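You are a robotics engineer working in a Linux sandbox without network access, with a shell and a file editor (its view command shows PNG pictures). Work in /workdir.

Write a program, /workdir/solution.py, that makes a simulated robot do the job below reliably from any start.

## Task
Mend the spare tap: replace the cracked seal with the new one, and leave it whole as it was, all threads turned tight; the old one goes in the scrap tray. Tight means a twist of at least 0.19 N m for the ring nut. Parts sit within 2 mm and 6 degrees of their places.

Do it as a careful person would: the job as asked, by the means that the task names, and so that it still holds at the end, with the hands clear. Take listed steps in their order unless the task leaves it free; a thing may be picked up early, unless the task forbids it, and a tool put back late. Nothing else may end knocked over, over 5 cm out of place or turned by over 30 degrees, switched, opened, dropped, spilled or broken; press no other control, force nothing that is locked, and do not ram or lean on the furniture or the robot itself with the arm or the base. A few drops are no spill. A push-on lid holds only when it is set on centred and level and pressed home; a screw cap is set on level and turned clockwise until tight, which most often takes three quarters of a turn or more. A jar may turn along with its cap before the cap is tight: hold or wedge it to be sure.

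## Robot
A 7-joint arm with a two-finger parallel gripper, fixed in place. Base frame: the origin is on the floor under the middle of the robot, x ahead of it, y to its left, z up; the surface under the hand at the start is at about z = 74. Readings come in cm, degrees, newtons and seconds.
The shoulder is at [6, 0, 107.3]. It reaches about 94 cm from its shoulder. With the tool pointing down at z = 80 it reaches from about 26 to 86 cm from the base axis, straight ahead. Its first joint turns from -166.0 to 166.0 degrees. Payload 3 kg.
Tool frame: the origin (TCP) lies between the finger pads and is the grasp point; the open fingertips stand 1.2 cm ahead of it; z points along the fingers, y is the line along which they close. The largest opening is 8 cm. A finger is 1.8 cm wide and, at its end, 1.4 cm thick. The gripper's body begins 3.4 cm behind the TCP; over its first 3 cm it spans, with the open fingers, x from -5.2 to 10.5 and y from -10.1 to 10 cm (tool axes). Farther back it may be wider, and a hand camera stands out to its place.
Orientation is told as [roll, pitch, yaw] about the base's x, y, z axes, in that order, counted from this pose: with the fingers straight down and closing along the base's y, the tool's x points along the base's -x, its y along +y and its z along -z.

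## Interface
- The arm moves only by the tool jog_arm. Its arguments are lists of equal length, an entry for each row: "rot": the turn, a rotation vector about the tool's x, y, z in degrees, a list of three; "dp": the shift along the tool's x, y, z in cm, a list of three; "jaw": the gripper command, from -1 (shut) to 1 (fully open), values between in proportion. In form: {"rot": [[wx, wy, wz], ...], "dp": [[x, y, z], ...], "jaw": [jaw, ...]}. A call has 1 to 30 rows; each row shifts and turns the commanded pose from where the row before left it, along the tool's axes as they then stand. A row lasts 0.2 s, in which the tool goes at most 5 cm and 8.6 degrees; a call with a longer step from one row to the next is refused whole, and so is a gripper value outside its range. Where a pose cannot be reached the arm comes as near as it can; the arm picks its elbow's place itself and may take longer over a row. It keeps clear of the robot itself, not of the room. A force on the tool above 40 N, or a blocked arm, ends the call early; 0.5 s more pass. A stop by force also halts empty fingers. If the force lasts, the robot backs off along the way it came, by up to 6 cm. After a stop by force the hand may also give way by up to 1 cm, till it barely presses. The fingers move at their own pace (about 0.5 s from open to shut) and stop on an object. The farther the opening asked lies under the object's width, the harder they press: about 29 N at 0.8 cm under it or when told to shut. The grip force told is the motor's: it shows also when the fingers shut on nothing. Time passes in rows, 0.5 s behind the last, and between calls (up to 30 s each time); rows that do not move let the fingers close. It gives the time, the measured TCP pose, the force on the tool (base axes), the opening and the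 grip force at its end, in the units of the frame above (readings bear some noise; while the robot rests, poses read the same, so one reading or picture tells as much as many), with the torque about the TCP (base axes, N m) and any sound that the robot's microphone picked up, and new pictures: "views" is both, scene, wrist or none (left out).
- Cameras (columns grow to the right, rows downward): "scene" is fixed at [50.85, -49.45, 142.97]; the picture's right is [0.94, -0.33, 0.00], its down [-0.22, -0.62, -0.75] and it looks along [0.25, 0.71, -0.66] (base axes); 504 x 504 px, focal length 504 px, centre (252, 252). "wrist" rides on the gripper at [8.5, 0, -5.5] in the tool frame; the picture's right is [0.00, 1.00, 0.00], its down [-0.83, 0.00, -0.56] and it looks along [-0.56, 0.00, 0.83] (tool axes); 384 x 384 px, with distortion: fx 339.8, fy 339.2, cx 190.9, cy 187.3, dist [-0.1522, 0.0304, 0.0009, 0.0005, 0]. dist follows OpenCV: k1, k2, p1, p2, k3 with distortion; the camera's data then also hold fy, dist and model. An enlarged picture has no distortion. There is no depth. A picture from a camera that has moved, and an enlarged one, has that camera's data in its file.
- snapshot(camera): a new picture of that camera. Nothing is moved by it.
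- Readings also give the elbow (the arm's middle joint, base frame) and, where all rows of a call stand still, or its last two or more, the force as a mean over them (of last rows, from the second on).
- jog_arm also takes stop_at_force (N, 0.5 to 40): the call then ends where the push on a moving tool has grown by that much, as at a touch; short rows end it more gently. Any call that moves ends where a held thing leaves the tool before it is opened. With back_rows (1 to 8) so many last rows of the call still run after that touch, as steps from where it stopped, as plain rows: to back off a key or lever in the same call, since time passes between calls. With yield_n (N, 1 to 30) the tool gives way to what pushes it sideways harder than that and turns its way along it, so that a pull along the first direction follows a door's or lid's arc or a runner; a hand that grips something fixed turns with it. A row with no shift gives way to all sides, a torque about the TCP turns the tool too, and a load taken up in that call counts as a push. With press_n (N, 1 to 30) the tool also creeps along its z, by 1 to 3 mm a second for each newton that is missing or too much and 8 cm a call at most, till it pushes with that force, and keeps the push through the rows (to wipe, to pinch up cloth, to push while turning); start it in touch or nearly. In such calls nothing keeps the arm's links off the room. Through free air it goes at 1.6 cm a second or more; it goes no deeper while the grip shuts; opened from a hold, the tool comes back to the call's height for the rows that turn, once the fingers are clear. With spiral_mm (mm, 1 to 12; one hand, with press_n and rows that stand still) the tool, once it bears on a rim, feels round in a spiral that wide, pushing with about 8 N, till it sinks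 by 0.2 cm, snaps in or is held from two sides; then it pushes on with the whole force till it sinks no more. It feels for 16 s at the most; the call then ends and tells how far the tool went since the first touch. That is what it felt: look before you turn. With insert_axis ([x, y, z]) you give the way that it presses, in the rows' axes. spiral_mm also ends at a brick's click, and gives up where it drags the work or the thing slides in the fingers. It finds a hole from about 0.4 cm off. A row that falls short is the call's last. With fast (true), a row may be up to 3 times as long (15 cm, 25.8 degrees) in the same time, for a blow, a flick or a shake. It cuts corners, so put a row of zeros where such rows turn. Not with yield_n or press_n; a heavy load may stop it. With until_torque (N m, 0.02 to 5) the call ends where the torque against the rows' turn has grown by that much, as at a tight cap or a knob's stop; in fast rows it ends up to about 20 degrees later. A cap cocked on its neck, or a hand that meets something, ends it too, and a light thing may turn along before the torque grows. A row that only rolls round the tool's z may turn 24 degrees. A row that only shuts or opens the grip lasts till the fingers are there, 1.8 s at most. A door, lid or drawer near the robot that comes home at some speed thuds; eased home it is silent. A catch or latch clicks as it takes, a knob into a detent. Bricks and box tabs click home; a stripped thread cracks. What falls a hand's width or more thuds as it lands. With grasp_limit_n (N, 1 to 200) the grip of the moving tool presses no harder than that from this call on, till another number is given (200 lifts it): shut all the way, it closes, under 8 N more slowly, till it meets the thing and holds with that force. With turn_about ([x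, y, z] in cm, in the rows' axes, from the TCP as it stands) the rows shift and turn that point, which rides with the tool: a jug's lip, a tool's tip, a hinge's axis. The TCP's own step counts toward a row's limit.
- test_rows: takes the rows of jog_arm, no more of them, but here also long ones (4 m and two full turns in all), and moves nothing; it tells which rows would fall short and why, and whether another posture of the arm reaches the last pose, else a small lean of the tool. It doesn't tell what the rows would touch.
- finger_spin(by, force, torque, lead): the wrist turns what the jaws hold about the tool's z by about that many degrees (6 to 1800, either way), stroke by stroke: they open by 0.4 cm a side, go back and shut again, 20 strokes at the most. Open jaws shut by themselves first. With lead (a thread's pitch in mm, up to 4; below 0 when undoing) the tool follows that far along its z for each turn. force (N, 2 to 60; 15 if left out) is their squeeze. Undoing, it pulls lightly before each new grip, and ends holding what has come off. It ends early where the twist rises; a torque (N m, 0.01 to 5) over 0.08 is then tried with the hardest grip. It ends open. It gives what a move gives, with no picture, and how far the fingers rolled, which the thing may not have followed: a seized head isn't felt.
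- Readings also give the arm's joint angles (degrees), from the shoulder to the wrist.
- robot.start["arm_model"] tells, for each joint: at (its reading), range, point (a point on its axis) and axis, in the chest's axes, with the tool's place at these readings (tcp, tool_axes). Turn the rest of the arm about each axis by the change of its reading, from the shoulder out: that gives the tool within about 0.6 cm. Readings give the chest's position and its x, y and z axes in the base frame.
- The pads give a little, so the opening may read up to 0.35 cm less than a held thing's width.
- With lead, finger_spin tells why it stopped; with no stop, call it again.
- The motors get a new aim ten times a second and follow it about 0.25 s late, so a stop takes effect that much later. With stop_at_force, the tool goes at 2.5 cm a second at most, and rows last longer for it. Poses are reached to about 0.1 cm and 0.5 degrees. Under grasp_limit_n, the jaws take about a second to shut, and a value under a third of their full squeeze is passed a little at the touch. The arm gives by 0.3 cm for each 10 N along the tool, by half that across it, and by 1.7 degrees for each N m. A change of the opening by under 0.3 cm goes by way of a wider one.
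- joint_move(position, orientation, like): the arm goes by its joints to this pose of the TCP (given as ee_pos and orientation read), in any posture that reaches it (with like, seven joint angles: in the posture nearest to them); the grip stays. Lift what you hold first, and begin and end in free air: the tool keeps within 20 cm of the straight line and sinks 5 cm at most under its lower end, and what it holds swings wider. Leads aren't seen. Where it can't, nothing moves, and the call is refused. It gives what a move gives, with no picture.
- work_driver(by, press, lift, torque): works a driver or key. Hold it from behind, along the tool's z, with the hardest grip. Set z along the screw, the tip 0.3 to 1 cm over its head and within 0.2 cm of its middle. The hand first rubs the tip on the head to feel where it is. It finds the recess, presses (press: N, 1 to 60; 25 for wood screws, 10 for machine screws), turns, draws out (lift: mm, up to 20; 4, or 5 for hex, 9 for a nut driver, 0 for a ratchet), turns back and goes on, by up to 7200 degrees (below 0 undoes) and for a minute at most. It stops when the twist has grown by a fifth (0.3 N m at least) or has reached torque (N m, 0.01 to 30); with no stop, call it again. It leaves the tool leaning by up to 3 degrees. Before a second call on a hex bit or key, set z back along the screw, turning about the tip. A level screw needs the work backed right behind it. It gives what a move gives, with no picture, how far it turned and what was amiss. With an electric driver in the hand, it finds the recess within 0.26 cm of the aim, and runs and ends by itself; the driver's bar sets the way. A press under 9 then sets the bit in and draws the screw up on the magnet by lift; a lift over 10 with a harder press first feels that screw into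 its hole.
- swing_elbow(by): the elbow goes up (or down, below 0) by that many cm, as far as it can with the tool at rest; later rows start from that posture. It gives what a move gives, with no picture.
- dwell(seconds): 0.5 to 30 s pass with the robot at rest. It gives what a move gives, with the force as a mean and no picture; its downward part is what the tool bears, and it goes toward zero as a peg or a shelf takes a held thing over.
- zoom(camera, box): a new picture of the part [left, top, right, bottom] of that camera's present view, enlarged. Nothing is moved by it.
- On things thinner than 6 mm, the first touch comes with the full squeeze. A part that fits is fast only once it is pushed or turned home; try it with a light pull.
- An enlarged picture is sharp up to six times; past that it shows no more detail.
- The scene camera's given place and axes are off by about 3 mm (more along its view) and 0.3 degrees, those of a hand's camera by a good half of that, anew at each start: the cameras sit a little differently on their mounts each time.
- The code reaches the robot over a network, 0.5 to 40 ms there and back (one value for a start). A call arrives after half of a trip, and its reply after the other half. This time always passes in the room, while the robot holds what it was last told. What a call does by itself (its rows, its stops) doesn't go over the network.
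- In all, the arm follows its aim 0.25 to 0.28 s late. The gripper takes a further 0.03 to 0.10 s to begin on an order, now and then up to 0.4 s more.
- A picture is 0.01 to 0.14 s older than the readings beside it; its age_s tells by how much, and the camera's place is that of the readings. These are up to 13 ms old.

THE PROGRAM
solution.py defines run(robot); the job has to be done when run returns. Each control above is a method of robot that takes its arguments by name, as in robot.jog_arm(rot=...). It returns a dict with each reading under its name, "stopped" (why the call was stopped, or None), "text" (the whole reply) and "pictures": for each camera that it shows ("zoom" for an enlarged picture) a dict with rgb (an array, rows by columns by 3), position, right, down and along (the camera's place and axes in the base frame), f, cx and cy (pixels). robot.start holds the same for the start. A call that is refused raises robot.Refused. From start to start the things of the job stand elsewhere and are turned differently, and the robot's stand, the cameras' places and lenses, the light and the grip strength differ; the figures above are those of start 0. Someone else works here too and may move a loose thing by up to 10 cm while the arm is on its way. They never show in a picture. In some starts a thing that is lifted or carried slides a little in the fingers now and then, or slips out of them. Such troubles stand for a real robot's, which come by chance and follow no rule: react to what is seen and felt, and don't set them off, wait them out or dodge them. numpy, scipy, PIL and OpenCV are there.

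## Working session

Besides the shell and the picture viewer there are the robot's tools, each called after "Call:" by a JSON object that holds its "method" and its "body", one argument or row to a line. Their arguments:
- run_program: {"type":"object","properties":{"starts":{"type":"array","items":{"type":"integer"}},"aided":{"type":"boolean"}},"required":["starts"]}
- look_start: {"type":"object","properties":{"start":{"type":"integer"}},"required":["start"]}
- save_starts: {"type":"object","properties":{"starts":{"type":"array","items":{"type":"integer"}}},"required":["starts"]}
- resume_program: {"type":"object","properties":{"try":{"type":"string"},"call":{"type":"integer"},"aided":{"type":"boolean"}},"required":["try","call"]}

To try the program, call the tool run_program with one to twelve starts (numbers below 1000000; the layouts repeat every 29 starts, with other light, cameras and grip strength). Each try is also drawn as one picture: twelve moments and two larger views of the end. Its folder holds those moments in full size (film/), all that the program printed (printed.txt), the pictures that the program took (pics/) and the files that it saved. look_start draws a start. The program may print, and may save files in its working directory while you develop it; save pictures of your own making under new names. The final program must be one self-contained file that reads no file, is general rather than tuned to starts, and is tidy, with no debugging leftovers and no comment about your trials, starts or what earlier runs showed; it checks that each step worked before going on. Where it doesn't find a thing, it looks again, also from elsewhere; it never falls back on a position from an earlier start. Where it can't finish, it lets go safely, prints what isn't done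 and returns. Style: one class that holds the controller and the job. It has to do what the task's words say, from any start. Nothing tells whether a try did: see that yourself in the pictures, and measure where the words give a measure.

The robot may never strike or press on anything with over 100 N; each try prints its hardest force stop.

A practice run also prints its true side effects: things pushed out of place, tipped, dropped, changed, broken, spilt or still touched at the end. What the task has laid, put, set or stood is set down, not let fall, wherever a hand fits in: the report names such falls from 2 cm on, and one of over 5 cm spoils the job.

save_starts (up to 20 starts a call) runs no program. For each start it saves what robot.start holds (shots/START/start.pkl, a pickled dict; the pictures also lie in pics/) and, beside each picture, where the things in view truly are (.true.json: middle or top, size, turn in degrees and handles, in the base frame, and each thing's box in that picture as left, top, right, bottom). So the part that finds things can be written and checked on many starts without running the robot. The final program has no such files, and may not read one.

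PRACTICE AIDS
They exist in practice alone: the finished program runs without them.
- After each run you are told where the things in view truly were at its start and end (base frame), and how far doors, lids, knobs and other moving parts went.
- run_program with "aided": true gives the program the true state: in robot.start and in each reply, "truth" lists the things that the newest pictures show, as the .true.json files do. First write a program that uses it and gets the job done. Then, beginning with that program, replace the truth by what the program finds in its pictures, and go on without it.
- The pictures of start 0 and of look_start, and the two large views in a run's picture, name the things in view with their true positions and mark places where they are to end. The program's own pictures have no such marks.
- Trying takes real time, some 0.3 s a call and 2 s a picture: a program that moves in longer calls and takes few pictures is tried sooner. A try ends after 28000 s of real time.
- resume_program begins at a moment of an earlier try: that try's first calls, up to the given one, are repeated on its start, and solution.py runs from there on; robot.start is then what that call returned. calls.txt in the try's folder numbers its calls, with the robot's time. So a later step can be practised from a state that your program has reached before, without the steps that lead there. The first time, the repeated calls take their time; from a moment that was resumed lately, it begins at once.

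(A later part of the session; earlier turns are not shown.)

```bash
cd /workdir; cat src/a_head.py; sed -n 1,420p src/e_class.py
```

```text
"""Mends the spare tap: strips it down to the cracked seal, swaps the seal and builds it up again.

Lengths are in cm, angles in degrees. A pose is a pair (origin, axes) in the base frame; a part's
origin is the middle of its underside and its x runs along its handle or pipe.
"""
from contextlib import suppress
from functools import partial
from itertools import product

import cv2
import numpy as np
from scipy.optimize import least_squares
from scipy.spatial.transform import Rotation

UP = np.array([0.0, 0.0, 1.0])
LEVEL = np.eye(3)
TOOL_DOWN = np.diag([-1.0, 1.0, -1.0])
CAMERA = np.array([8.5, 0.0, -5.5])             # the hand camera's place in the tool frame
SIGHT = np.array([-0.5627, 0.0, 0.8266])        # and the way it looks
TABLE_GUESS = 74.0
LEFTMOST = 85                                   # the bearing past which a raised hand nears the robot's mast
EASY_REACH, FULL_REACH = 79, 90                 # from the shoulder to the table, with the hand upright and leaned
CELL = 0.5                                      # of the room map
MAP_MARGIN = 2.0                                # how much larger than life things may be on it
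GRID = np.arange(-100, 110, CELL)
ATTEMPTS = 8                                    # at each step of the job


# ---------------------------------------------------------------- the robot at work

class TapMender:
    """Drives the arm and does the job. A step that goes wrong raises RuntimeError; the hand is
    then emptied safely and the step begins again by looking where things are."""

    def __init__(self, robot):
        self.robot = robot
        model, chest = robot.start['arm_model'], np.array(robot.start['chest position'])
        self.home = np.radians(model['at'])
        self.limits = np.radians(model['range'])
        self.joint_points = np.array(model['point']) + chest
        self.joint_axes = np.array(model['axis']) / np.linalg.norm(model['axis'], axis=1, keepdims=True)
        self.home_tool = np.array(model['tcp']) + chest, Rotation.from_matrix(np.transpose(model['tool_axes'])).as_matrix()
        self.shoulder = self.joint_points[0]

        self.table = TABLE_GUESS
        self.mount = np.zeros(6)        # the hand camera's shift and turn from its given place
        self.offsets = []               # the TCP as the camera's place gives it, less the TCP as read
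        self.offset = np.zeros(3)
        self.jaw = 1.0
        self.poses = {}                 # where the things were last seen or put
        self.lost = set()               # the parts that are not where they were
        self.dressed = True             # whether the glide ring is known to lie squarely on the spout
        self.swivelled = False          # whether the spout has been swung aside on the tap
        self.held = None                # the name of the thing in the hand
        self.grip = None                # the opening that it is held at
        self.in_hand = None             # its pose in the tool frame
        self.bare = None                # map cells seen as bare table
        self.kept_free = []             # tool poses that nothing may be parked in the way of
        self.balks = []                 # tool poses that the hand could not come down to
        self.strange = None             # heights of the things that are not of this job
        self.litter = []                # places where a hunt saw something lying
        self.side = 0                   # the hand's turn for a hunt's close views; changed after a vain hunt
        self.read(robot.start)

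    # ---- arm model

    def forward(self, joints):
        """The tool's pose, and a point on each joint's axis and its direction."""
        spin, shift, points, axes = LEVEL, np.zeros(3), [], []
        turns = Rotation.from_rotvec(self.joint_axes * (joints - self.home)[:, None]).as_matrix()
        for point, axis, step in zip(self.joint_points, self.joint_axes, turns):
            points.append(spin @ point + shift)
            axes.append(spin @ axis)
            shift, spin = shift + spin @ (point - step @ point), spin @ step
        return spin @ self.home_tool[0] + shift, spin @ self.home_tool[1], np.array(points), np.array(axes)

    def solve(self, p, R, seed):
        """(strain, joints) for a tool pose, starting from the seed posture; strain is infinite if there is none."""
        joints, middle, half = np.array(seed), self.limits.mean(axis=1), np.ptp(self.limits, axis=1) / 2
        for count in range(60):
            tcp, axes, points, directions = self.forward(joints)
            error = np.r_[(p - tcp) / 30, Rotation.from_matrix(R @ axes.T).as_rotvec()]
            if count >= 25 and abs(error).max() < 1e-3:
                low_wrist = max(0, self.table + 11 - points[5, 2])
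                return np.sum(((joints - middle) / half) ** 8) + 0.2 * joints[2] ** 2 + 0.2 * low_wrist, joints
            jacobian = np.r_[np.cross(directions, tcp - points).T / 30, directions.T]
            inverse = jacobian.T @ np.linalg.inv(jacobian @ jacobian.T + 1e-3 * np.eye(6))
            ease = -0.4 * ((joints - middle) / half) ** 7
            ease[2] -= 0.15 * joints[2]
            step = inverse @ error + (count < 25) * (ease - inverse @ jacobian @ ease)
            joints = np.clip(joints + step * 0.4 / max(0.4, abs(step).max()), *self.limits.T)
        return np.inf, joints

    def posture(self, p, R):
        """The least strained posture for a tool pose."""
        wrists = ((0, -150), (0, -45), (0, 60), (-100, -40), (100, 30))
        seeds = [np.radians([self.bearing(p), 25, 0, 105, roll, 55, twist]) for roll, twist in wrists]
        return min((self.solve(p, R, seed) for seed in seeds), key=lambda found: found[0])

    def strains_along(self, path, joints):
        """The strains on a path of tool poses followed from a posture; 10 from where it cannot be."""
        strain, strains = 0, []
        for p, R in path:
            if strain < np.inf:
                strain, joints = self.solve(p, R, joints)
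            strains.append(strain)
        return np.minimum(strains, 10)

    def strain_at(self, p, R):
        """The strain of coming down to a tool pose from over the top of everything."""
        return max(self.posture(place, R)[0] for place in (p, at_height(p, self.table + 20)))

    def bearing(self, point):
        return azimuth_of(point - self.shoulder)

    def distance(self, points):
        """How far points are from the shoulder, seen from above."""
        return np.linalg.norm((points - self.shoulder)[..., :2], axis=-1)

    # ---- motion

    def read(self, reply):
        self.reply = reply
        self.p = np.array(reply['ee_pos']) + self.offset
        self.R = turn('xyz', reply['orientation']) @ TOOL_DOWN
        self.joints = np.radians(reply['joint angles'])
        self.width = reply['width']

    def jog(self, spins, shifts, **options):
        """Runs rows, in as many calls as they need. Returns whether they all ran."""
        for first in range(0, len(spins), 30):
            rot, dp = (np.array(rows[first:first + 30], float).tolist() for rows in (spins, shifts))
            self.read(self.robot.jog_arm(rot=rot, dp=dp, jaw=[self.jaw] * len(rot), **options))
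            self.check_grip()
            if self.reply['stopped']:
                return False
        return True

    def check_grip(self):
        if self.held and self.width < self.grip - 0.7:
            name, (origin, axes) = self.held, self.held_pose()
            self.held, self.poses[name] = None, (at_height(origin, self.table), turn('z', azimuth_of(axes[:, 0])))
            self.lose(name)
            raise RuntimeError(f'the {name} left the fingers')

    def lose(self, name):
        self.lost.add(name)
        self.dressed &= name != 'spout'

    def rest(self, rows=3):
        self.jog(np.zeros((rows, 3)), np.zeros((rows, 3)))

    def line(self, p, R, step, spin=8.0, eased=True, rest=0, **options):
        """A straight move, at most step cm a row. Returns whether it ran to its end."""
        shift, rotvec = p - self.p, Rotation.from_matrix(self.R.T @ R).as_rotvec(degrees=True)
        count = max(1, int(np.ceil(max(np.linalg.norm(shift) / step, np.linalg.norm(rotvec) / spin) * (1.5 if eased else 1))))
        done = np.linspace(0, 1, count + 1)
        if eased:
            done = done * done * (3 - 2 * done)
        axes = self.R @ Rotation.from_rotvec(np.outer(done, rotvec), degrees=True).as_matrix()
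        parts = np.r_[np.diff(done), np.zeros(rest)][:, None]
        shifts = np.r_[shift @ axes[:-1], np.zeros((rest, 3))]
        return self.jog(rotvec * parts, shifts * parts, **options)

    def move(self, p, R, step=4.5, **options):
        if not self.line(p, R, step, **options):
            raise RuntimeError(f"the arm was stopped on its way ({self.reply['stopped']})")

    def settle(self, p, R, within=0.05):
        """Takes up what is left of the way to a pose; the last bit by halves, as the joints stick."""
        for _ in range(5):
            off = p - self.p
            if abs(off).max() < within and angle_between(self.R, R) < 10 * within:
                return
            self.move(p - np.clip(0.4 * off, -0.06, 0.06), R, 2.0)
        if np.linalg.norm(self.p - p) > 0.4 or angle_between(self.R, R) > 2.5:
            raise RuntimeError('the arm cannot reach its place')

    def feel(self, p, R, force, step=0.5):
        """Moves slowly and stops at a touch. Returns whether there was one."""
        return not self.line(p, R, step, eased=False, stop_at_force=force)

    def give_way(self):
        """Shifts the tool away from whatever pushes it sideways. Returns whether something did."""
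        self.rest()
        for count in range(4):
            push = at_height(self.reply['mean force'], 0)
            size = np.linalg.norm(push)
            if size < 1.5:
                return count > 0
            self.move(self.p + push * (1 / STIFFNESS + 0.015 / size), self.R, rest=3)
        return True

    def rise(self, z):
        """Lifts the tool straight up. With a joint at its end a call gains only a little, so it is repeated."""
        before = -np.inf
        while before + 0.2 < self.p[2] < z - 0.5:
            before = self.p[2]
            self.move(at_height(self.p, z), self.R, 3.0 if self.held else 4.5)
        if self.p[2] < min(z - 1, self.table + 20):
            raise RuntimeError('the arm cannot rise')

    def travel(self, p, R):
        """Takes the tool over the top of everything and straight down to a pose."""
        if np.linalg.norm((p - self.p)[:2]) > 1.5 or angle_between(self.R, R) > 10:
            top = at_height(p, max(p[2], self.table + (22.5 if self.held == 'spout' else 21.5)))
            if not (self.needs_swing(top, R) and self.swing_over(p, R)):
                self.rise(min(top[2], self.table + 22.5))
                for leg in self.legs_to(top, R) if self.held == 'spout' else [(top, R)]:
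                    self.move(*leg, 3.5 if self.held else 4.5)
                if not self.arrived(top, R) and not (self.held != 'spout' and self.swing_over(p, R)):
                    raise RuntimeError('the arm cannot reach its place')
        self.move(p, R, rest=2)

    def legs_to(self, p, R):
        """The legs of a straight move, which turns the long way round if the short way brings the wrist to its end."""
        angle = wrap(azimuth_of(R[:, 1]) - azimuth_of(self.R[:, 1]))
        short, long = ([(p + left * (self.p - p), turn('z', -left * whole) @ R) for left in (0.75, 0.5, 0.25, 0)]
                       for whole in (angle, angle - np.copysign(360, angle)))
        gain = self.strains_along(short, self.joints)[-1] - self.strains_along(long, self.joints)[-1]
        return long if gain > 0.6 else [(p, R)]

    def arrived(self, p, R):
        return np.linalg.norm(self.p - p) < 1.2 and angle_between(self.R, R) < 5

    def needs_swing(self, p, R):
        """Whether to go by the joints. The spout never does: its glide ring lies loose on it."""
        if self.held in (None, 'spout'):
            return self.held is None
        return angle_between(self.R, R) > 70 or abs(self.posture(p, R)[1] - self.joints)[4] > np.radians(100)

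    def swing_over(self, p, R):
        """Goes by the joints to a good posture high over p. Returns whether it could."""
        self.rise(self.table + 25)
        for height in self.table + np.array([25, 29, 33]):
            top = at_height(p, max(p[2], height))
            strain, joints = self.posture(top, R)
            if strain == np.inf:
                return False
            path = [self.forward(q)[:2] for q in np.linspace(self.joints, joints, 15)]
            if min((hand_points(8) @ axes.T + tcp)[:, 2].min() for tcp, axes in path) > self.table + DOTS_TOP + 2.5:
                bow = np.linalg.norm([tcp for tcp, _ in path] - np.linspace(self.p, top, len(path)), axis=1).max()
                return self.swing(top, R, joints) or (bow < 20 and self.swing_in_legs(joints))
            self.rise(height + 4)
        return self.swing(top, R, joints)

    def swing_in_legs(self, goal):
        """Goes to a posture in three legs, leaving out those that are refused. Returns whether it arrived."""
        done = [self.swing(*self.forward(joints)[:2], joints) for joints in np.linspace(self.joints, goal, 4)[1:]]
        return done[-1]

    def swing(self, p, R, joints):
        orientation = Rotation.from_matrix(R @ TOOL_DOWN).as_euler('xyz', degrees=True)
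        try:
            self.read(self.robot.joint_move(position=(p - self.offset).tolist(), orientation=orientation.tolist(),
                                            like=np.degrees(joints).tolist()))
        except self.robot.Refused:
            return False
        self.check_grip()
        if self.reply['stopped']:
            raise RuntimeError(f"the arm was stopped on its way ({self.reply['stopped']})")
        return True

    def clear_mast(self):
        """Brings the arm to the front of the robot. If the forearm is behind the robot's own mast, it is
        stood upright to get past."""
        front = np.radians([min(self.bearing(self.p), 60), -25, 0, 120, 0, 80, 0])
        if self.bearing(self.p) < LEFTMOST or self.swing(*self.forward(front)[:2], front):
            return
        raised = self.joints.copy()
        raised[[3, 5]] = np.radians([50, 150])
        for goal in (raised, np.radians([30, -20, 0, 30, 0, 150, 0]), front):
            self.swing_in_legs(goal)

    def open(self, opening=8.0):
        self.held, self.jaw = None, min(1.0, opening / 4 - 1)
        if abs(self.width - opening) > 0.15:
            self.rest(1)

    def squeeze(self, force):
        self.jaw = -1.0
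        self.jog([(0, 0, 0)], [(0, 0, 0)], grasp_limit_n=force)

    # ---- looking

    def view(self, picture, on_hand=True):
        """A picture with its camera, the hand camera's mount being allowed for."""
        origin = np.array(picture['position'], float)
        axes = Rotation.from_matrix(np.transpose([picture['right'], picture['down'], picture['along']])).as_matrix()
        view = dict(rgb=picture['rgb'], origin=origin, axes=axes, dist=picture.get('dist', np.zeros(5)),
                    focal=np.array([picture['f'], picture.get('fy', picture['f'])]),
                    centre=np.array([picture['cx'], picture['cy']]))
        return self.remounted(view, self.mount) if on_hand else view

    @staticmethod
    def remounted(view, mount):
        return dict(view, origin=view['origin'] + view['axes'] @ mount[:3],
                    axes=view['axes'] @ Rotation.from_rotvec(mount[3:], degrees=True).as_matrix())

    def hand_view(self, reply, kind):
        picture = reply['pictures'][kind]
        self.offsets.append(picture['position'] - self.R @ CAMERA - self.reply['ee_pos'])
        self.offset = np.median(self.offsets, axis=0)
        self.read(self.reply)
        return self.view(picture)

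    def photo(self):
        return self.hand_view(self.robot.snapshot(camera='wrist'), 'wrist')

    def close_up(self, point, radius):
        """An enlarged picture of the hand camera round a point."""
        axes = self.R @ np.transpose([(0, 1, 0), np.cross(SIGHT, (0, 1, 0)), SIGHT])
        camera = dict(self.view(self.robot.start['pictures']['wrist']), origin=self.p + self.R @ CAMERA, axes=axes)
        size = len(camera['rgb'])
        half = int(np.clip(radius * camera['focal'][0] / np.linalg.norm(point - camera['origin']), size / 12, size / 2))
        x, y = np.clip(project(camera, point), half, size - half).astype(int).tolist()
        return self.hand_view(self.robot.zoom(camera='wrist', box=[x - half, y - half, x + half, y + half]), 'zoom')

    def look_from(self, point, distance, swing=0.0):
        """Points the hand camera steeply at a point, from that far. Whatever is not known may be a
        wall, so the hand keeps from over it if it can. Returns whether the arm reaches such a view."""
        walls, choices = distance_from(self.strange > 0), []
        for tilt, share in product((-15, 0, 15, 30), (1, -1, 0.5, -0.5, 0.25) if swing else (1,)):
            R = hand(self.bearing(point) + share * swing, tilt)
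            p = point - R @ (CAMERA + distance * SIGHT)
            p[2] = max(p[2], self.table + 25)
            gap = walls[cells(placed(hand_points(8), (p, R)))].min()
            choices.append((min(gap, 6) - tilt / 15 - (share < 1) - 4 * (1 - abs(share)), p, R))
        for _, p, R in sorted(choices, key=lambda choice: -choice[0]):
            if self.posture(p, R)[0] < 1:
                self.travel(p, R)
                return True
        return False

    # ---- the room

    def heights(self, without=()):
        """The room map: how high things stand over the table, cell by cell."""
        heights = self.strange
        for name, pose in self.poses.items():
            if name != self.held and name not in {*without, *self.lost} and not ('body' in without and self.on_tap(name)):
                heights = self.with_thing(heights, name, pose)
        return heights

    def with_thing(self, heights, name, pose):
        for corners in corners_of(name, pose):
            heights = fill_hull(heights, corners, corners[:, 2].max() - self.table)
        return heights

    def overhung(self, name):
        """Whether something is in the way of lifting a part."""
        return self.heights((name,))[cells(placed(footprint(name), self.poses[name]))].max() > 5

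    def clearance(self, p, R, opening=8.0, without=()):
        return self.gap_on(self.heights(without), p, R, opening)

    def gap_on(self, heights, places, R, opening=8.0):
        """The sideways gap between the hand and what stands on a map, for one TCP place or for many."""
        skin = hand_points(opening) @ R.T
        levels = np.floor(2 * (skin[:, 2] + places[..., 2].min() - self.table - 0.3)) / 2
        levels = np.clip(np.where(levels > 4, levels // 2 * 2, levels), 0, 40)
        gaps = [distance_from(heights > level)[cells(places[..., None, :] + skin[levels == level])].min(axis=-1)
                for level in np.unique(levels)]
        return np.min(gaps, axis=0)

    def map_room(self, views):
        """Marks all that was never seen as bare table, and is no thing of the job, as tall."""
        bare = np.max([to_map(view, table_mask(view), self.table) for view in views], axis=0) > 0.5
        self.strange = 0 * self.strange
        known = distance_from(self.heights() > 0) < 2.0
        labels = cv2.connectedComponents((bare | known).astype(np.uint8), connectivity=4)[1]
        top = labels == labels[cells(self.poses['body'][0])]
        places = np.stack(np.meshgrid(GRID, GRID, indexing='ij'), axis=-1)
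        stand = circle(30, 0)[:, 0]
        air = (fill_hull(self.strange, np.r_[places[top], stand[:, :2]], 1) > 0) \
            & (distance_from(fill_hull(self.strange, places[top], 1) > 0) > -1.5)
        unknown = cv2.morphologyEx((~top & ~air).astype(np.uint8), cv2.MORPH_OPEN, np.ones((5, 5))) > 0
        self.bare = (top | ~air) & ~unknown
        self.strange = unknown * (11 - 1.2 * distance_from(unknown))

    def balks_at(self, p, R):
        """How often the hand has met something on its way down to much the same pose."""
        return sum(np.linalg.norm(p - place) < 2 and angle_between(R, axes) < 12 for place, axes in self.balks)

    def roomiest(self, choices, opening, without):
        """Of some (cost, TCP, axes), the tool pose with the most room for the hand; a reachable one if there is any."""
        merits = [min(self.clearance(p, R, opening, without), 4) - cost - 1.5 * self.balks_at(p, R) for cost, p, R in choices]
        best, most = choices[np.argmax(merits)][1:], -np.inf
        for index in np.argsort(merits)[::-1]:
            if merits[index] <= most:
                break
            _, p, R = choices[index]
            merit = merits[index] - 2 * self.strain_at(p, R)
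            if merit > most:
                best, most = (p, R), merit
        return best

    def slanted_grips(self, centre, tilt, reach, swings=range(-165, 181, 15)):
        """Choices of a slanted hand with its TCP at reach (along the fingers' bearing, up) from centre."""
        bearing = self.bearing(centre)
        return [(abs(wrap(swing + 50)) / 100, centre + reach[0] * heading(bearing + swing) + reach[1] * UP,
                 side_hand(bearing + swing, tilt)) for swing in swings]

    def shaft_grip(self):
        """The nearly level hand that holds a seal in its seat."""
        choices = self.slanted_grips(self.seat('old seal')[0], 70, (-0.47, 0.87), range(-90, 91, 15))
        return self.roomiest(choices, 8, ('body',))

    def tray_grip(self):
        """The hand that lowers a seal, taken from its seat, into the tray."""
        return self.roomiest(self.slanted_grips(self.poses['tray'][0], 35, (-0.3, 2.9)), 6.3, ('tray',))

    def table_grip(self, name):
        """The tool pose that takes a part where it lies."""
        origin, axes = self.poses[name]
        grasp = np.array(PARTS[name]['grasp'], float)
        if name in ('lever', 'spout'):
            return handle_grip(name, (origin, axes))
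        if 'seal' in name:
            choices = self.slanted_grips(origin, 45, grasp[::2])
        else:
            choices = [(abs(swing - 45) / 150, origin + grasp, hand(self.bearing(origin) + swing))
                       for swing in range(-45, 136, 15)]
        return self.roomiest(choices, self.opening(name), (name,))

    @staticmethod
    def opening(name):
        return PARTS[name]['width'] + (3.5 if name == 'spout' else 1.9)

    def roomy_place(self, options, all_round=False):
        """Of some (cost, ground plan, tool poses) for the held part, all told from a spot on the table, the
        index of the best and a bare spot for it: well in from the table's edge, and clear of the spout's own place
        and of the hand's work on the seals. With all_round, the hand should be able to come to it turned any way."""
        heights = self.heights() if self.held == 'spout' else self.with_thing(self.heights(), 'spout', self.seat('spout'))
        taken, openness = heights, all_round * np.minimum(distance_from(heights > 5), 14)
        for spot in self.litter:
            taken = fill_hull(taken, spot + circle(4, 0)[:, 0], 1)
        for p, R in self.kept_free:
            skin = hand_points(8) @ R.T + p
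            taken = fill_hull(taken, skin[skin[:, 2] < self.table + BOXES[self.held][-1][3] + 2], 1)
        free = distance_from((taken > 0) | ~self.bare)
        offsets = np.array([(x, y, 0) for x in range(-44, 45, 2) for y in range(-44, 45, 2)])
        spots, choices = self.poses['body'][0] + offsets, []
        remote = np.linalg.norm(offsets, axis=1) / 15 + np.maximum(abs(self.distance(spots) - 57) - 11, 0) / 4
        inland = 23 if self.held == 'lever' else 14     # the lever tumbles far if it falls
        remote += np.maximum(inland - distance_from(~self.bare & (self.strange == 0))[cells(spots)], 0) ** 2 / 35
        for option, (cost, plan, tools) in enumerate(options):
            room = free[cells(spots[:, None] + plan)].min(axis=1)
```

```bash
cd /workdir; sed -n 420,915p src/e_class.py
```

```text
            room = free[cells(spots[:, None] + plan)].min(axis=1)
            gap = np.min([self.gap_on(heights, spots + p, R) for p, R in tools], axis=0)
            merit = np.minimum(room, 4) + np.minimum(gap, 4) + 3 * np.minimum(gap, 0) + openness[cells(spots)] - remote - cost
            stretch = np.max([self.distance(spots + p) for p, _ in tools], axis=0)
            for index in sorted(np.flatnonzero((room > 1) & (stretch < EASY_REACH)), key=lambda index: -merit[index])[:4]:
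                strain = max(self.solve(spots[index] + p, R, self.joints)[0] for p, R in tools)
                if strain < np.inf:
                    choices.append((merit[index] - 2 * strain, option, spots[index]))
        if not choices:
            raise RuntimeError(f'there is no room to lay the {self.held} down')
        return max(choices, key=lambda choice: choice[0])[1:]

    def parking_place(self):
        """A pose on the table for the held part. A seal in a nearly level hand is set on its edge."""
        slant = 180 - lean_of(self.in_hand[1])
        attitude, swings = turn('y', 45 - slant) if slant > 50 else LEVEL, range(-60, 61, 20)
        azimuth = azimuth_of(self.held_pose()[1][:, 0])
        poses = [(depth_of(self.held, attitude) * UP, turn('z', azimuth + swing) @ attitude) for swing in swings]
        option, spot = self.roomy_place([(abs(swing) / 80, placed(footprint(self.held), pose), [self.tool_for(pose)])
                                         for swing, pose in zip(swings, poses)], self.held == 'spout' and not self.dressed)
        return spot + poses[option][0], poses[option][1]

    # ---- finding things

    def seat(self, name):
        origin, axes = self.poses['body']
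        return origin + PARTS[name]['seat'] * UP, axes

    def on_tap(self, name):
        return name not in self.lost and np.linalg.norm((self.poses[name][0] - self.poses['body'][0])[:2]) < 1.5

    def held_pose(self):
        return self.p + self.R @ self.in_hand[0], self.R @ self.in_hand[1]

    def tool_for(self, pose):
        """The tool pose that brings the held part to a pose."""
        R = pose[1] @ self.in_hand[1].T
        return pose[0] - R @ self.in_hand[0], R

    def spot(self, views):
        """The tray's likeliest pose and the tap's likeliest poses, roughly, from wide views."""
        bare = dark = red = np.zeros((len(GRID), len(GRID)))
        for view in views:
            table, colour = table_mask(view), log_colour(view, 1.0)
            if table.any():
                r, g, b = np.moveaxis(colour - np.median(colour[table], axis=0), 2, 0)
                grey = (g < -0.25) & (abs(r - g - 0.1) < 0.3) & (abs(b - g - 0.15) < 0.3)
                bare = np.maximum(bare, to_map(view, table, self.table))
                dark = np.maximum(dark, to_map(view, grey, self.table + PLATE_TOP))
                red = np.maximum(red, to_map(view, (r - g > 0.6) & (g - b < 0.25), self.table + 1.5))
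        tray = best_rectangles(red * (1 - bare), bare, 13, 11, 1)[0]
        plates = best_rectangles(dark * (1 - bare), bare, 12, 16, 4)
        plates.sort(key=lambda plate: max(0, np.linalg.norm(plate[0] - tray[0]) - 28) / 40 * (tray[2] > 0.2) - plate[2])
        poses = [(at_height(centre, self.table), turn('z', angle)) for centre, angle, _ in [tray] + plates]
        return poses[0] if tray[2] > 0.2 else None, poses[1:]

    def overview(self, bearings):
        """Pictures from high up along some bearings, and one of the fixed camera."""
        views = []
        for bearing in bearings:
            self.travel(at_height(self.shoulder + 40 * heading(min(bearing, LEFTMOST)), self.table + 50), hand(bearing))
            views.append(self.photo())
        return views + [self.view(self.robot.snapshot(camera='scene')['pictures']['scene'], on_hand=False)]

    def spot_lever(self, plates):
        """The rough pose of the lever, if it stands over one of the places that look like the tap's plate."""
        for (origin, _), swing in product(plates, (0, 50)):
            top = origin + DOTS_TOP * UP
            self.look_from(top, 24, swing)
            lever = self.lever_from_dots(self.close_up(top, 7), origin + PARTS['lever']['seat'] * UP, 5)
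            if lever:
                return lever

    def find_tap(self):
        self.poses, self.strange = {}, np.zeros((len(GRID), len(GRID)), np.float32)
        first = self.photo()
        self.clear_mast()
        for sweep in ((), (-20, 15, 50, 85)):
            plate = self.spot(self.overview(sweep) + [first, self.photo()])[1][0]
            views = self.overview(self.bearing(plate[0]) + np.array([-30, -5, 19]))
            tray, plates = self.spot(views)
            lever = tray and self.spot_lever(plates[:3])
            if lever:
                break
        else:
            raise RuntimeError('the tap and the scrap tray are not to be seen')
        self.poses = {'tray': tray, 'body': (at_height(lever[0], self.table), lever[1])}
        views.append(self.photo())
        self.calibrate()
        views.append(self.photo())
        self.poses.update({name: self.seat(name) for name in ('old seal', 'spout', 'nut', 'cover', 'lever')})
        self.track_plate(views[-1])
        self.survey = views

    def calibrate(self):
        """Finds the hand camera's mount and the height of the table from many views of the lever's dots."""
        origin, axes = self.poses['body']
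        bearing, self.mount, sightings = self.bearing(origin), np.zeros(6), []
        dots = origin + np.array([(0, -DOT_GAP / 2, DOTS_TOP), (0, DOT_GAP / 2, DOTS_TOP)]) @ axes.T
        for swing, outward, sideways, place in CALIBRATION_VIEWS:
            R = turn('z', bearing) @ turn('xy', (sideways, -outward)) @ hand(swing)
            p = dots.mean(axis=0) - R @ place
            if self.posture(p, R)[0] > 1:
                continue
            self.move(p, R, rest=4)
            view = self.close_up(dots.mean(axis=0), 2.2)
            seen = find_dots(view, dots.mean(axis=0), 2)
            if seen is not None:
                sightings.append((view, project(view, seen)))
        if len(sightings) < 5:
            raise RuntimeError("the lever's dots were seen too seldom")

        def misfit(x):
            errors = [x[6:] / (0.2, 0.2, 0.5, 0.2, 0.2, 0.2), [(np.linalg.norm(x[:3] - x[3:6]) - DOT_GAP) / 0.01]]
            for view, pixels in sightings:
                off = project(self.remounted(view, x[6:]), x[:6].reshape(2, 3)) - pixels
                errors.append(off.ravel() * np.linalg.norm(x[:3] - view['origin']) / view['focal'][0] / 0.015)
            return np.concatenate(errors)

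        fit = least_squares(misfit, np.r_[dots.ravel(), self.mount], loss='soft_l1', f_scale=2)
        if np.percentile(abs(fit.fun), 80) > 3:
            raise RuntimeError('the views of the lever do not agree')
        red, blue, self.mount = np.split(fit.x, [3, 6])
        self.table = (red[2] + blue[2]) / 2 - DOTS_TOP
        axes = turn('z', azimuth_of(blue - red) - 90)
        self.poses['body'] = at_height((red + blue) / 2 - LEVER_TOP * np.radians(LEVER_SAG) * axes[:, 0], self.table), axes

    def plan_room(self):
        """Finds the new seal, maps the room and keeps the places of the seals' moves free."""
        tap, tray = self.poses['body'][0], self.poses['tray'][0]
        views = self.survey[:3]
        for centre, swing in ((tray, 20), (tap, -30), (2 * tray - tap, 20), (None, 0)):
            pose = next(filter(None, map(self.spot_new_seal, views)), None)
            if pose:
                break
            if centre is None:
                raise RuntimeError('the new seal is not to be seen')
            self.look_from(centre, 48, swing)
            views = [self.photo()]
            self.survey += views
        self.poses['new seal'] = pose
        self.map_room(self.survey)
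        self.kept_free = [self.shaft_grip(), self.tray_grip(), self.table_grip('new seal')]

    def spot_new_seal(self, view):
        """The rough pose of the blue ring on the table, in a wide view; or None."""
        table = table_mask(view)
        for pose in search_outline([view], RING[::3], (self.poses['body'][0], LEVEL), LEVEL, (46, 46, 0, 0, 0, 0), (0.46,) * 6, 6):
            pose = search_outline([view], RING, pose, LEVEL, (0.5, 0.5, 0, 0, 0, 0), (0.1,) * 6)[0]
            lying = sample(table, project(view, pose[0] + circle(5, 0)[:, 0])).mean() > 0.3
            if lying and right_colour('new seal', view, face_of('new seal', pose)) > 0.35:
                return pose

    def track_plate(self, view):
        """Follows the tap if it has been pushed or turned. Returns whether its plate was seen."""
        old = self.poses['body']
        for reach, step, least in ((0.6, 0.15, 0.4), (12, 0.4, 0.55)):
            pose = search_outline([view], PLATE, old, LEVEL, (reach, reach, 0, 0, 0, 4 + 2 * reach), (step, step, 0, 0, 0, 2))[0]
            pose, share = fit_outline([view], unhidden(PLATE, view, pose, pose[0]), pose, LEVEL, (0.3, 0.3, 0, 0, 0, 2))
            if share > least:
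                self.shift_tap((pose[0] if np.linalg.norm(pose[0] - old[0]) > 0.5 else old[0], pose[1]))
                return True
        return False

    def shift_tap(self, pose):
        origin, axes = self.poses['body']
        spin = turn('z', azimuth_of(pose[1][:, 0]) - azimuth_of(axes[:, 0]))
        for name in [name for name in self.poses if self.on_tap(name)]:
            self.poses[name] = pose[0] + self.poses[name][0] - origin, spin @ self.poses[name][1]

    def inspect_tap(self, azimuth=None):
        """Hovers over the tap, measures where it stands and returns a close picture of it."""
        for attempt in range(3):
            origin = self.poses['body'][0]
            R = hand(self.bearing(origin) + 45 - 50 * attempt if azimuth is None or attempt else azimuth)
            self.travel(origin + 23 * UP, R)
            if not self.track_plate(self.photo()):
                self.look_from(origin, 42, 30 * attempt)
                self.track_plate(self.photo())
            elif np.linalg.norm(self.poses['body'][0] - origin) < 2:
                body = self.poses['body']
                view = self.close_up(body[0] + (DOTS_TOP if self.on_tap('lever') else 12.5) * UP, 4.5)
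                if not self.on_tap('lever'):
                    pose = search_outline([view], CORE, body, LEVEL, (0.6, 0.6, 0, 0, 0, 0), (0.05,) * 6)[0]
                    pose, share = fit_outline([view], STEM, pose, LEVEL, (0.2, 0.2, 0, 0, 0, 0))
                    if share > 0.6:
                        self.shift_tap(pose)
                return view
        raise RuntimeError('the tap is not to be seen')

    @staticmethod
    def lever_from_dots(view, origin, reach):
        """The pose of the lever, if its dots are seen, standing within reach of origin at its height."""
        dots = find_dots(view, origin + LEVER_TOP * UP, reach)
        if dots is not None:
            return at_height(dots.mean(axis=0), origin[2]), turn('z', azimuth_of(dots[1] - dots[0]) - 90)

    def recognise(self, name, view, pose, reach=1.5):
        """The pose of an upright part within reach of pose, at its height; or None."""
        if name == 'lever':
            found = self.lever_from_dots(view, pose[0], reach + 1)
            found = found and search_outline([view], LEVER, found, LEVEL, (0, 0, 0, 0, 0, 8), (0.03, 0, 0, 0, 0, 0.4))[0]
            return found and fit_outline([view], LEVER, found, LEVEL, (0.1, 0.1, 0, 0, 0, 1))[0]
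        edges = PARTS[name]['edges']
        found = search_outline([view], edges, pose, LEVEL, (reach, reach, 0, 0, 0, 0), (0.1,) * 6)[0]
        found, share = fit_outline([view], edges, found, LEVEL, (0.1, 0.1, 0, 0, 0, 0))
        if share > 0.65 and right_colour(name, view, face_of(name, found)) > 0.55:
            return found

    def recognise_on_tap(self, name, view):
        """The pose of a part if it is the topmost on the tap, in or over its seat; or None."""
        tap, (origin, axes) = self.poses['body'][0], self.seat(name)
        if name == 'lever':
            found = self.recognise(name, view, (origin, axes), 0.5)
            return found and (found[0] - LEVER_TOP * np.radians(LEVER_SAG) * found[1][:, 0], found[1] @ turn('y', LEVER_SAG))
        edges = unhidden(PARTS[name]['edges'], view, (origin, axes), tap)
        rise = 0.9 if name in ('nut', 'cover') else 0.2
        found = search_outline([view], edges, (origin + 2 / 3 * rise * UP, axes), LEVEL, (0, 0, rise, 0, 0, 0), (0.1,) * 6)[0]
        found, share = fit_outline([view], edges, found, LEVEL, (0.05, 0.05, 0.1, 0, 0, 0))
        face = placed(unhidden(circle(*PARTS[name]['face']), view, found, tap)[:, 0], found)
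        if share > (0.3 if 'seal' in name else 0.52) and right_colour(name, view, face) > 0.75:
            return found

    def new_things(self, view):
        """Places in a wide view where the table was bare and is so no more, with no known thing in the way."""
        covered, skin = np.uint8(~table_mask(view, 0.0015)), hand_points(self.width)[:16]
        known = [box for name, pose in self.poses.items() if name not in self.lost for box in corners_of(name, pose, 0.8)]
        for corners in known + [placed(skin[side * skin[:, 1] > 0], (self.p, self.R)) for side in (-1, 1)]:
            cv2.fillConvexPoly(covered, cv2.convexHull(project(view, corners).astype(np.int32)), 0)
        fresh = (to_map(view, covered, self.table + 1) > 0.5) & (distance_from(~self.bare) > 1)
        count, labels = cv2.connectedComponents(cv2.morphologyEx(np.uint8(fresh), cv2.MORPH_OPEN, np.ones((3, 3))))
        blobs = [GRID[np.argwhere(labels == label)] for label in range(1, count)]
        return [at_height(cv2.minAreaRect(np.float32(blob))[0], self.table) for blob in blobs if 6 < len(blob) * CELL ** 2 < 200]

    def examine(self, name, spot, reach, least):
        """Whether a lost part is seen lying, in any attitude, within reach of a spot."""
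        views = []
        for swing in (self.side, self.side + 80):
            if not self.look_from(spot, 28, swing):
                return False
            views.append(self.close_up(spot + UP, size_of(name) / 2 + reach))
        pose = best_match(name, views, [(spot, turn('xy', rest)) for rest in RESTS.get(name, [(0, 0)])], (reach, 0), least)
        if pose:
            self.poses[name] = pose
            self.lost.discard(name)
        return bool(pose)

    def hunt(self, name):
        """Looks for a part that is not where it was: round that place, on the tap's plate and in the tray, then farther off."""
        self.lose(name)
        last, tap, tray = (at_height(self.poses[thing][0], self.table) for thing in (name, 'body', 'tray'))
        around, tried = [tap + 25 * heading(self.bearing(tap) + aside) for aside in (180, 120, 240, 60, 300)], []
        for centre in [last] + [place for place in around if self.strange[cells(place)] < 15]:
            self.look_from(centre, 48, 20)
            self.litter = sorted(self.new_things(self.photo()), key=lambda spot: np.linalg.norm(spot - last))
            for spot in self.litter[:3]:
                if self.distance(spot) < FULL_REACH + size_of(name) / 2 and all(np.linalg.norm(spot - other) > 3 for other in tried):
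                    tried.append(spot)
                    if self.examine(name, spot, 4, 0.35):
                        self.litter = [other for other in self.litter if other is not spot]
                        return
            if centre is last and any(self.examine(name, spot, 6, 0.42) for spot in (tray + 0.4 * UP, tap + PLATE_TOP * UP)):
                return
        self.side = {0: -35, -35: 25, 25: 0}[self.side]
        raise RuntimeError(f'the {name} is not to be seen')

    def aim_pipe(self, view, reach):
        """Measures which way the spout points, within reach degrees of what was thought."""
        pose = search_outline([view], PIPE, self.poses['spout'], LEVEL, (0, 0, 0, 0, 0, reach), (0.1, 0, 0, 0, 0, 1))[0]
        self.poses['spout'] = fit_outline([view], PIPE, pose, LEVEL, (0, 0, 0, 0, 0, 1))[0]

    def confirm(self, name):
        """Whether a loose part is seen near where it should be; its pose is then brought up to date."""
        view = self.close_up(self.poses[name][0] + BOXES[name][0][3] * UP, 5)
        found = self.recognise(name, view, self.poses[name])
        if found:
            self.poses[name] = found
            if name == 'spout':
                self.aim_pipe(view, 25)
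        return bool(found)

    def seen_on_tap(self, name):
        """Whether a part is the topmost on the tap; its pose is then brought up to date."""
        origin, axes = self.poses['body']
        first = azimuth_of(axes[:, 0]) + 180 if name == 'lever' else self.bearing(origin) + 45
        views = []
        for azimuth in (first, self.bearing(origin) - 20, self.bearing(origin) + 110):
            view = self.inspect_tap(azimuth)
            if 'seal' in name:
                view = self.close_up(self.seat(name)[0] + UP, 4.5)
            found = self.recognise_on_tap(name, view)
            if found:
                self.poses[name] = found
                if name == 'spout':
                    self.dressed = True
                    self.aim_pipe(self.photo(), 180)
                return True
            views.append(self.photo())
        return self.caught_on_tap(name, views[1:])

    def caught_on_tap(self, name, views):
        """Whether a part hangs on the tap at any height, maybe askew."""
        low, (origin, axes) = PARTS[name]['seat'], self.poses['body']
        half = (PARTS[name]['entry'] + 0.6 - low) / 2
        found = best_match(name, views, [(origin + (low + half) * UP, axes)], (0 if size_of(name) > 6 else 0.9, half), 0.35)
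        if found and np.linalg.norm((found[0] - origin)[:2]) < 1.5:
            self.poses[name] = found
            self.dressed &= name != 'spout'
            return True
        return False

    def locate(self, name):
        """Makes sure where a part is that was last known on the tap, or is lost."""
        if name not in self.lost and not self.on_tap(name):
            return
        near = np.linalg.norm((self.poses[name][0] - self.poses['body'][0])[:2]) < 8
        if not (near and self.seen_on_tap(name)):
            self.hunt(name)
        self.lost.discard(name)

    # ---- handling

    def come_down(self, name, p, R, without):
        """Brings the fingers straight down round a part."""
        gap = 1.5 if self.clearance(p, R, self.width, without) > 1.5 else 18
        self.move(p + min(self.p[2] - p[2], gap + BOXES[name][0][3]) * UP, R)
        self.settle(at_height(p, self.p[2]), R, 0.15)
        if self.feel(p, R, 8) and self.p[2] > p[2] + 0.2:
            self.balks.append((p, R))
            raise RuntimeError(f'the hand met something on its way down to the {name}')
        self.settle(p, R, 0.06)

    def grasp(self, name, p, R, without):
        self.open(8 if self.on_tap(name) and 'seal' in name else self.opening(name))
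        self.come_down(name, p, R, without)
        self.squeeze(PARTS[name]['squeeze'])
        self.take_hold(name)

    def check_width(self, name, width):
        self.grip = self.width
        if abs(self.width - width) > 0.35:
            raise RuntimeError(f'the fingers shut to {self.width:.1f} cm instead of on the {name}')

    def take_hold(self, name):
        self.check_width(name, PARTS[name]['width'])
        origin, axes = self.poses[name]
        if name not in ('lever', 'spout', 'cover'):
            axes = turn('z', azimuth_of(self.R[:, 1]) - 90)
        self.held, self.in_hand = name, (self.R.T @ (origin - self.p) * (1, 0, 1), self.R.T @ axes)

    def measure_hold(self):
        """Sees how the held part sits in the fingers."""
        name, pose = self.held, self.held_pose()
        edges = PARTS[name].get('held', PARTS[name]['edges'])
        view = self.photo() if name in ('lever', 'spout') else self.close_up(pose[0] + UP, 3.6)
        frame = turn('z', azimuth_of(self.R[:, 1]) - 90)
        spread, least = (0.1, 0.05, 0.3, 0.5, 2, name == 'lever'), 0.35
        if name != 'lever':
            found = search_outline([view], edges, pose, frame, (0.8, 0, 1.0, 0, 15, 0), (0.1, 0.1, 0.1, 0, 3, 0))[0]
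        elif abs(search_outline([view], DOTS, pose, frame, (0, 0.08, 1, 0, 0, 0), (0.04,) * 6)[0][0][2] - pose[0][2]) < 0.18:
            found, spread, least = pose, (0.005, 0.05, 0.005, 0.3, 0.1, 1), 0.15
        else:
            origin, axes = search_outline([view], DOTS, pose, frame, (1, 0.08, 1, 0, 0, 0), (0.04,) * 6)[0]
            top, axes = search_outline([view], shifted(LEVER, -LEVER_TOP * UP), (origin + LEVER_TOP * axes[:, 2], axes), frame,
                                       (0, 0, 0, 0, 20, 6), (0.03, 0, 0, 0, 0.5, 0.5))[0]
            found = top - LEVER_TOP * axes[:, 2], axes
        found, share = fit_outline([view], edges, found, frame, spread)
        if share < least:
            raise RuntimeError(f'the {name} is not seen as it should sit in the fingers')
        self.in_hand = self.R.T @ (found[0] - self.p), self.R.T @ found[1]

    def pick_up(self, name):
        """Takes a loose part from wherever it lies now, after setting it right if need be."""
        hunted = False
        for _ in range(10):
            if name in self.lost:
                self.hunt(name)
                hunted = True
            elif lean_of(self.poses[name][1]) > 135:
                self.turn_over(name)
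            elif lean_of(self.poses[name][1]) > 45:
                self.topple(name)
            elif name == 'spout' and not self.dressed:
                self.dress_spout()
            else:
                self.reach_for(name, hunted)
            if self.held:
                return
        raise RuntimeError(f'the {name} could not be picked up')

    def approach(self, name, p, R, opening):
        """Hovers over a grip on a loose part and returns True; but if the hand has no room there or
        cannot reach it, the part is moved aside instead."""
        if self.clearance(p, R, opening, (name,)) < 0 or self.overhung(name) or self.strain_at(p, R) == np.inf:
            self.move_aside(name)
            return False
        self.open(opening)
        self.travel(p + (8 if self.clearance(p + 8 * UP, R) > 1.5 else 18) * UP, R)
        return True

    def reach_for(self, name, hunted):
        """Looks at an upright part from over its grip and takes it if it is there. One just found
        by a hunt may lie too askew to be known from that one view."""
        p, R = self.table_grip(name)
        before = self.poses[name][0]
        if not self.approach(name, p, R, self.opening(name)):
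            return
        if not self.confirm(name) and not hunted:
            self.lose(name)
        elif np.linalg.norm(self.poses[name][0] - before) < 1:
            p, R = self.table_grip(name) if name in ('lever', 'spout') else (p + self.poses[name][0] - before, R)
            self.grasp(name, p, R, (name,))

    def held_height(self):
        return self.held_pose()[0][2] - self.table

    def slide_to(self, height, force, step):
        """Moves the held part up or down the tap, giving way sideways. Returns whether nothing stopped it."""
        for _ in range(5):
            if not self.feel(self.p + (height - self.held_height()) * UP, self.R, force, step):
                return True
            if not self.give_way():
                break
        return False

    def lift_off(self):
        """Draws the held part straight up until it is clear of the stem."""
        if self.held_height() < STEM_TOP + 0.5 and not any(self.slide_to(STEM_TOP + 1, 9, 0.5) for _ in range(3)):
            raise RuntimeError(f'the {self.held} sticks on the tap')

    def release(self, opening):
        """Opens the fingers and draws the hand up."""
        name, self.poses[self.held] = self.held, self.held_pose()
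        self.open(opening)
        self.move(self.p + 8 * UP, self.R, 2.2, rest=1)
        return name

    def park(self):
        """Sets the held part down on a free place of the table."""
        for _ in range(3):
            spot, axes = self.parking_place()
            p, R = self.tool_for((spot, axes))
            self.travel(p + 6 * UP, R)
            doubt = 2 if self.held == 'spout' and not self.dressed else 0.8
            if doubt < 1:
                self.measure_hold()
            p, R = self.tool_for((spot, axes))
            if not self.feel(p + doubt * UP, R, 5) and self.feel(p - doubt * UP, R, 4, 0.15):
                break
            self.strange = fill_hull(self.strange, spot + circle(6, 0)[:, 0], 11)
        else:
            raise RuntimeError(f'no free place was found for the {self.held}')
        name = self.release(self.opening(self.held))
        self.poses[name] = at_height(self.poses[name][0], self.table), turn('z', azimuth_of(axes[:, 0]))
        if doubt > 1 or not self.confirm(name):
            self.hunt(name)

    def lower_onto_tap(self, axes, depth):
        """Threads the held part over the shaft until its underside is depth over the table, or
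        rests on something that near to it. Where it catches, it is tried a little to the side."""
        part = PARTS[self.held]

        def tool_at(height, aside=(0, 0)):
            return self.tool_for((self.poses['body'][0] + axes @ (*aside, height), axes))

        self.travel(*tool_at(STEM_TOP + 2))
        self.measure_hold()
        self.settle(*tool_at(STEM_TOP + 0.8), 0.1)
        if part['entry'] < STEM_TOP and self.feel(*tool_at(part['entry'] + 0.6), 6, 0.4):
            raise RuntimeError(f'the {self.held} met the top of the tap')
        for aside in NUDGES:
            self.settle(*tool_at(part['entry'] + 0.4, aside))
            if self.slide_to(max(depth, part['entry'] - 2), 6, 0.2) and depth < part['entry'] - 2:
                self.give_way()
                self.slide_to(depth, 7, 0.4)
            if self.held_height() < depth + 0.3:
                return
            self.slide_to(part['entry'] + 0.6, 9, 0.5)
            self.measure_hold()
        self.dressed &= self.held != 'spout'
        raise RuntimeError(f'the {self.held} does not go down on the tap')

    def press_home(self, force, doubt):
        """Sets the held part, which is just over its seat, firmly down on it."""
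        seat, in_vain = PARTS[self.held]['seat'], 0
        while in_vain < 3:
            before = self.held_height()
            if self.slide_to(seat - 0.6 - doubt, force, 0.12):
                raise RuntimeError(f'no seat is felt under the {self.held}')
            if self.held_height() < seat + doubt:
                return
            in_vain += self.held_height() > before - 0.2
        raise RuntimeError(f'the {self.held} stands proud of its seat')

    # ---- setting fallen parts right
```

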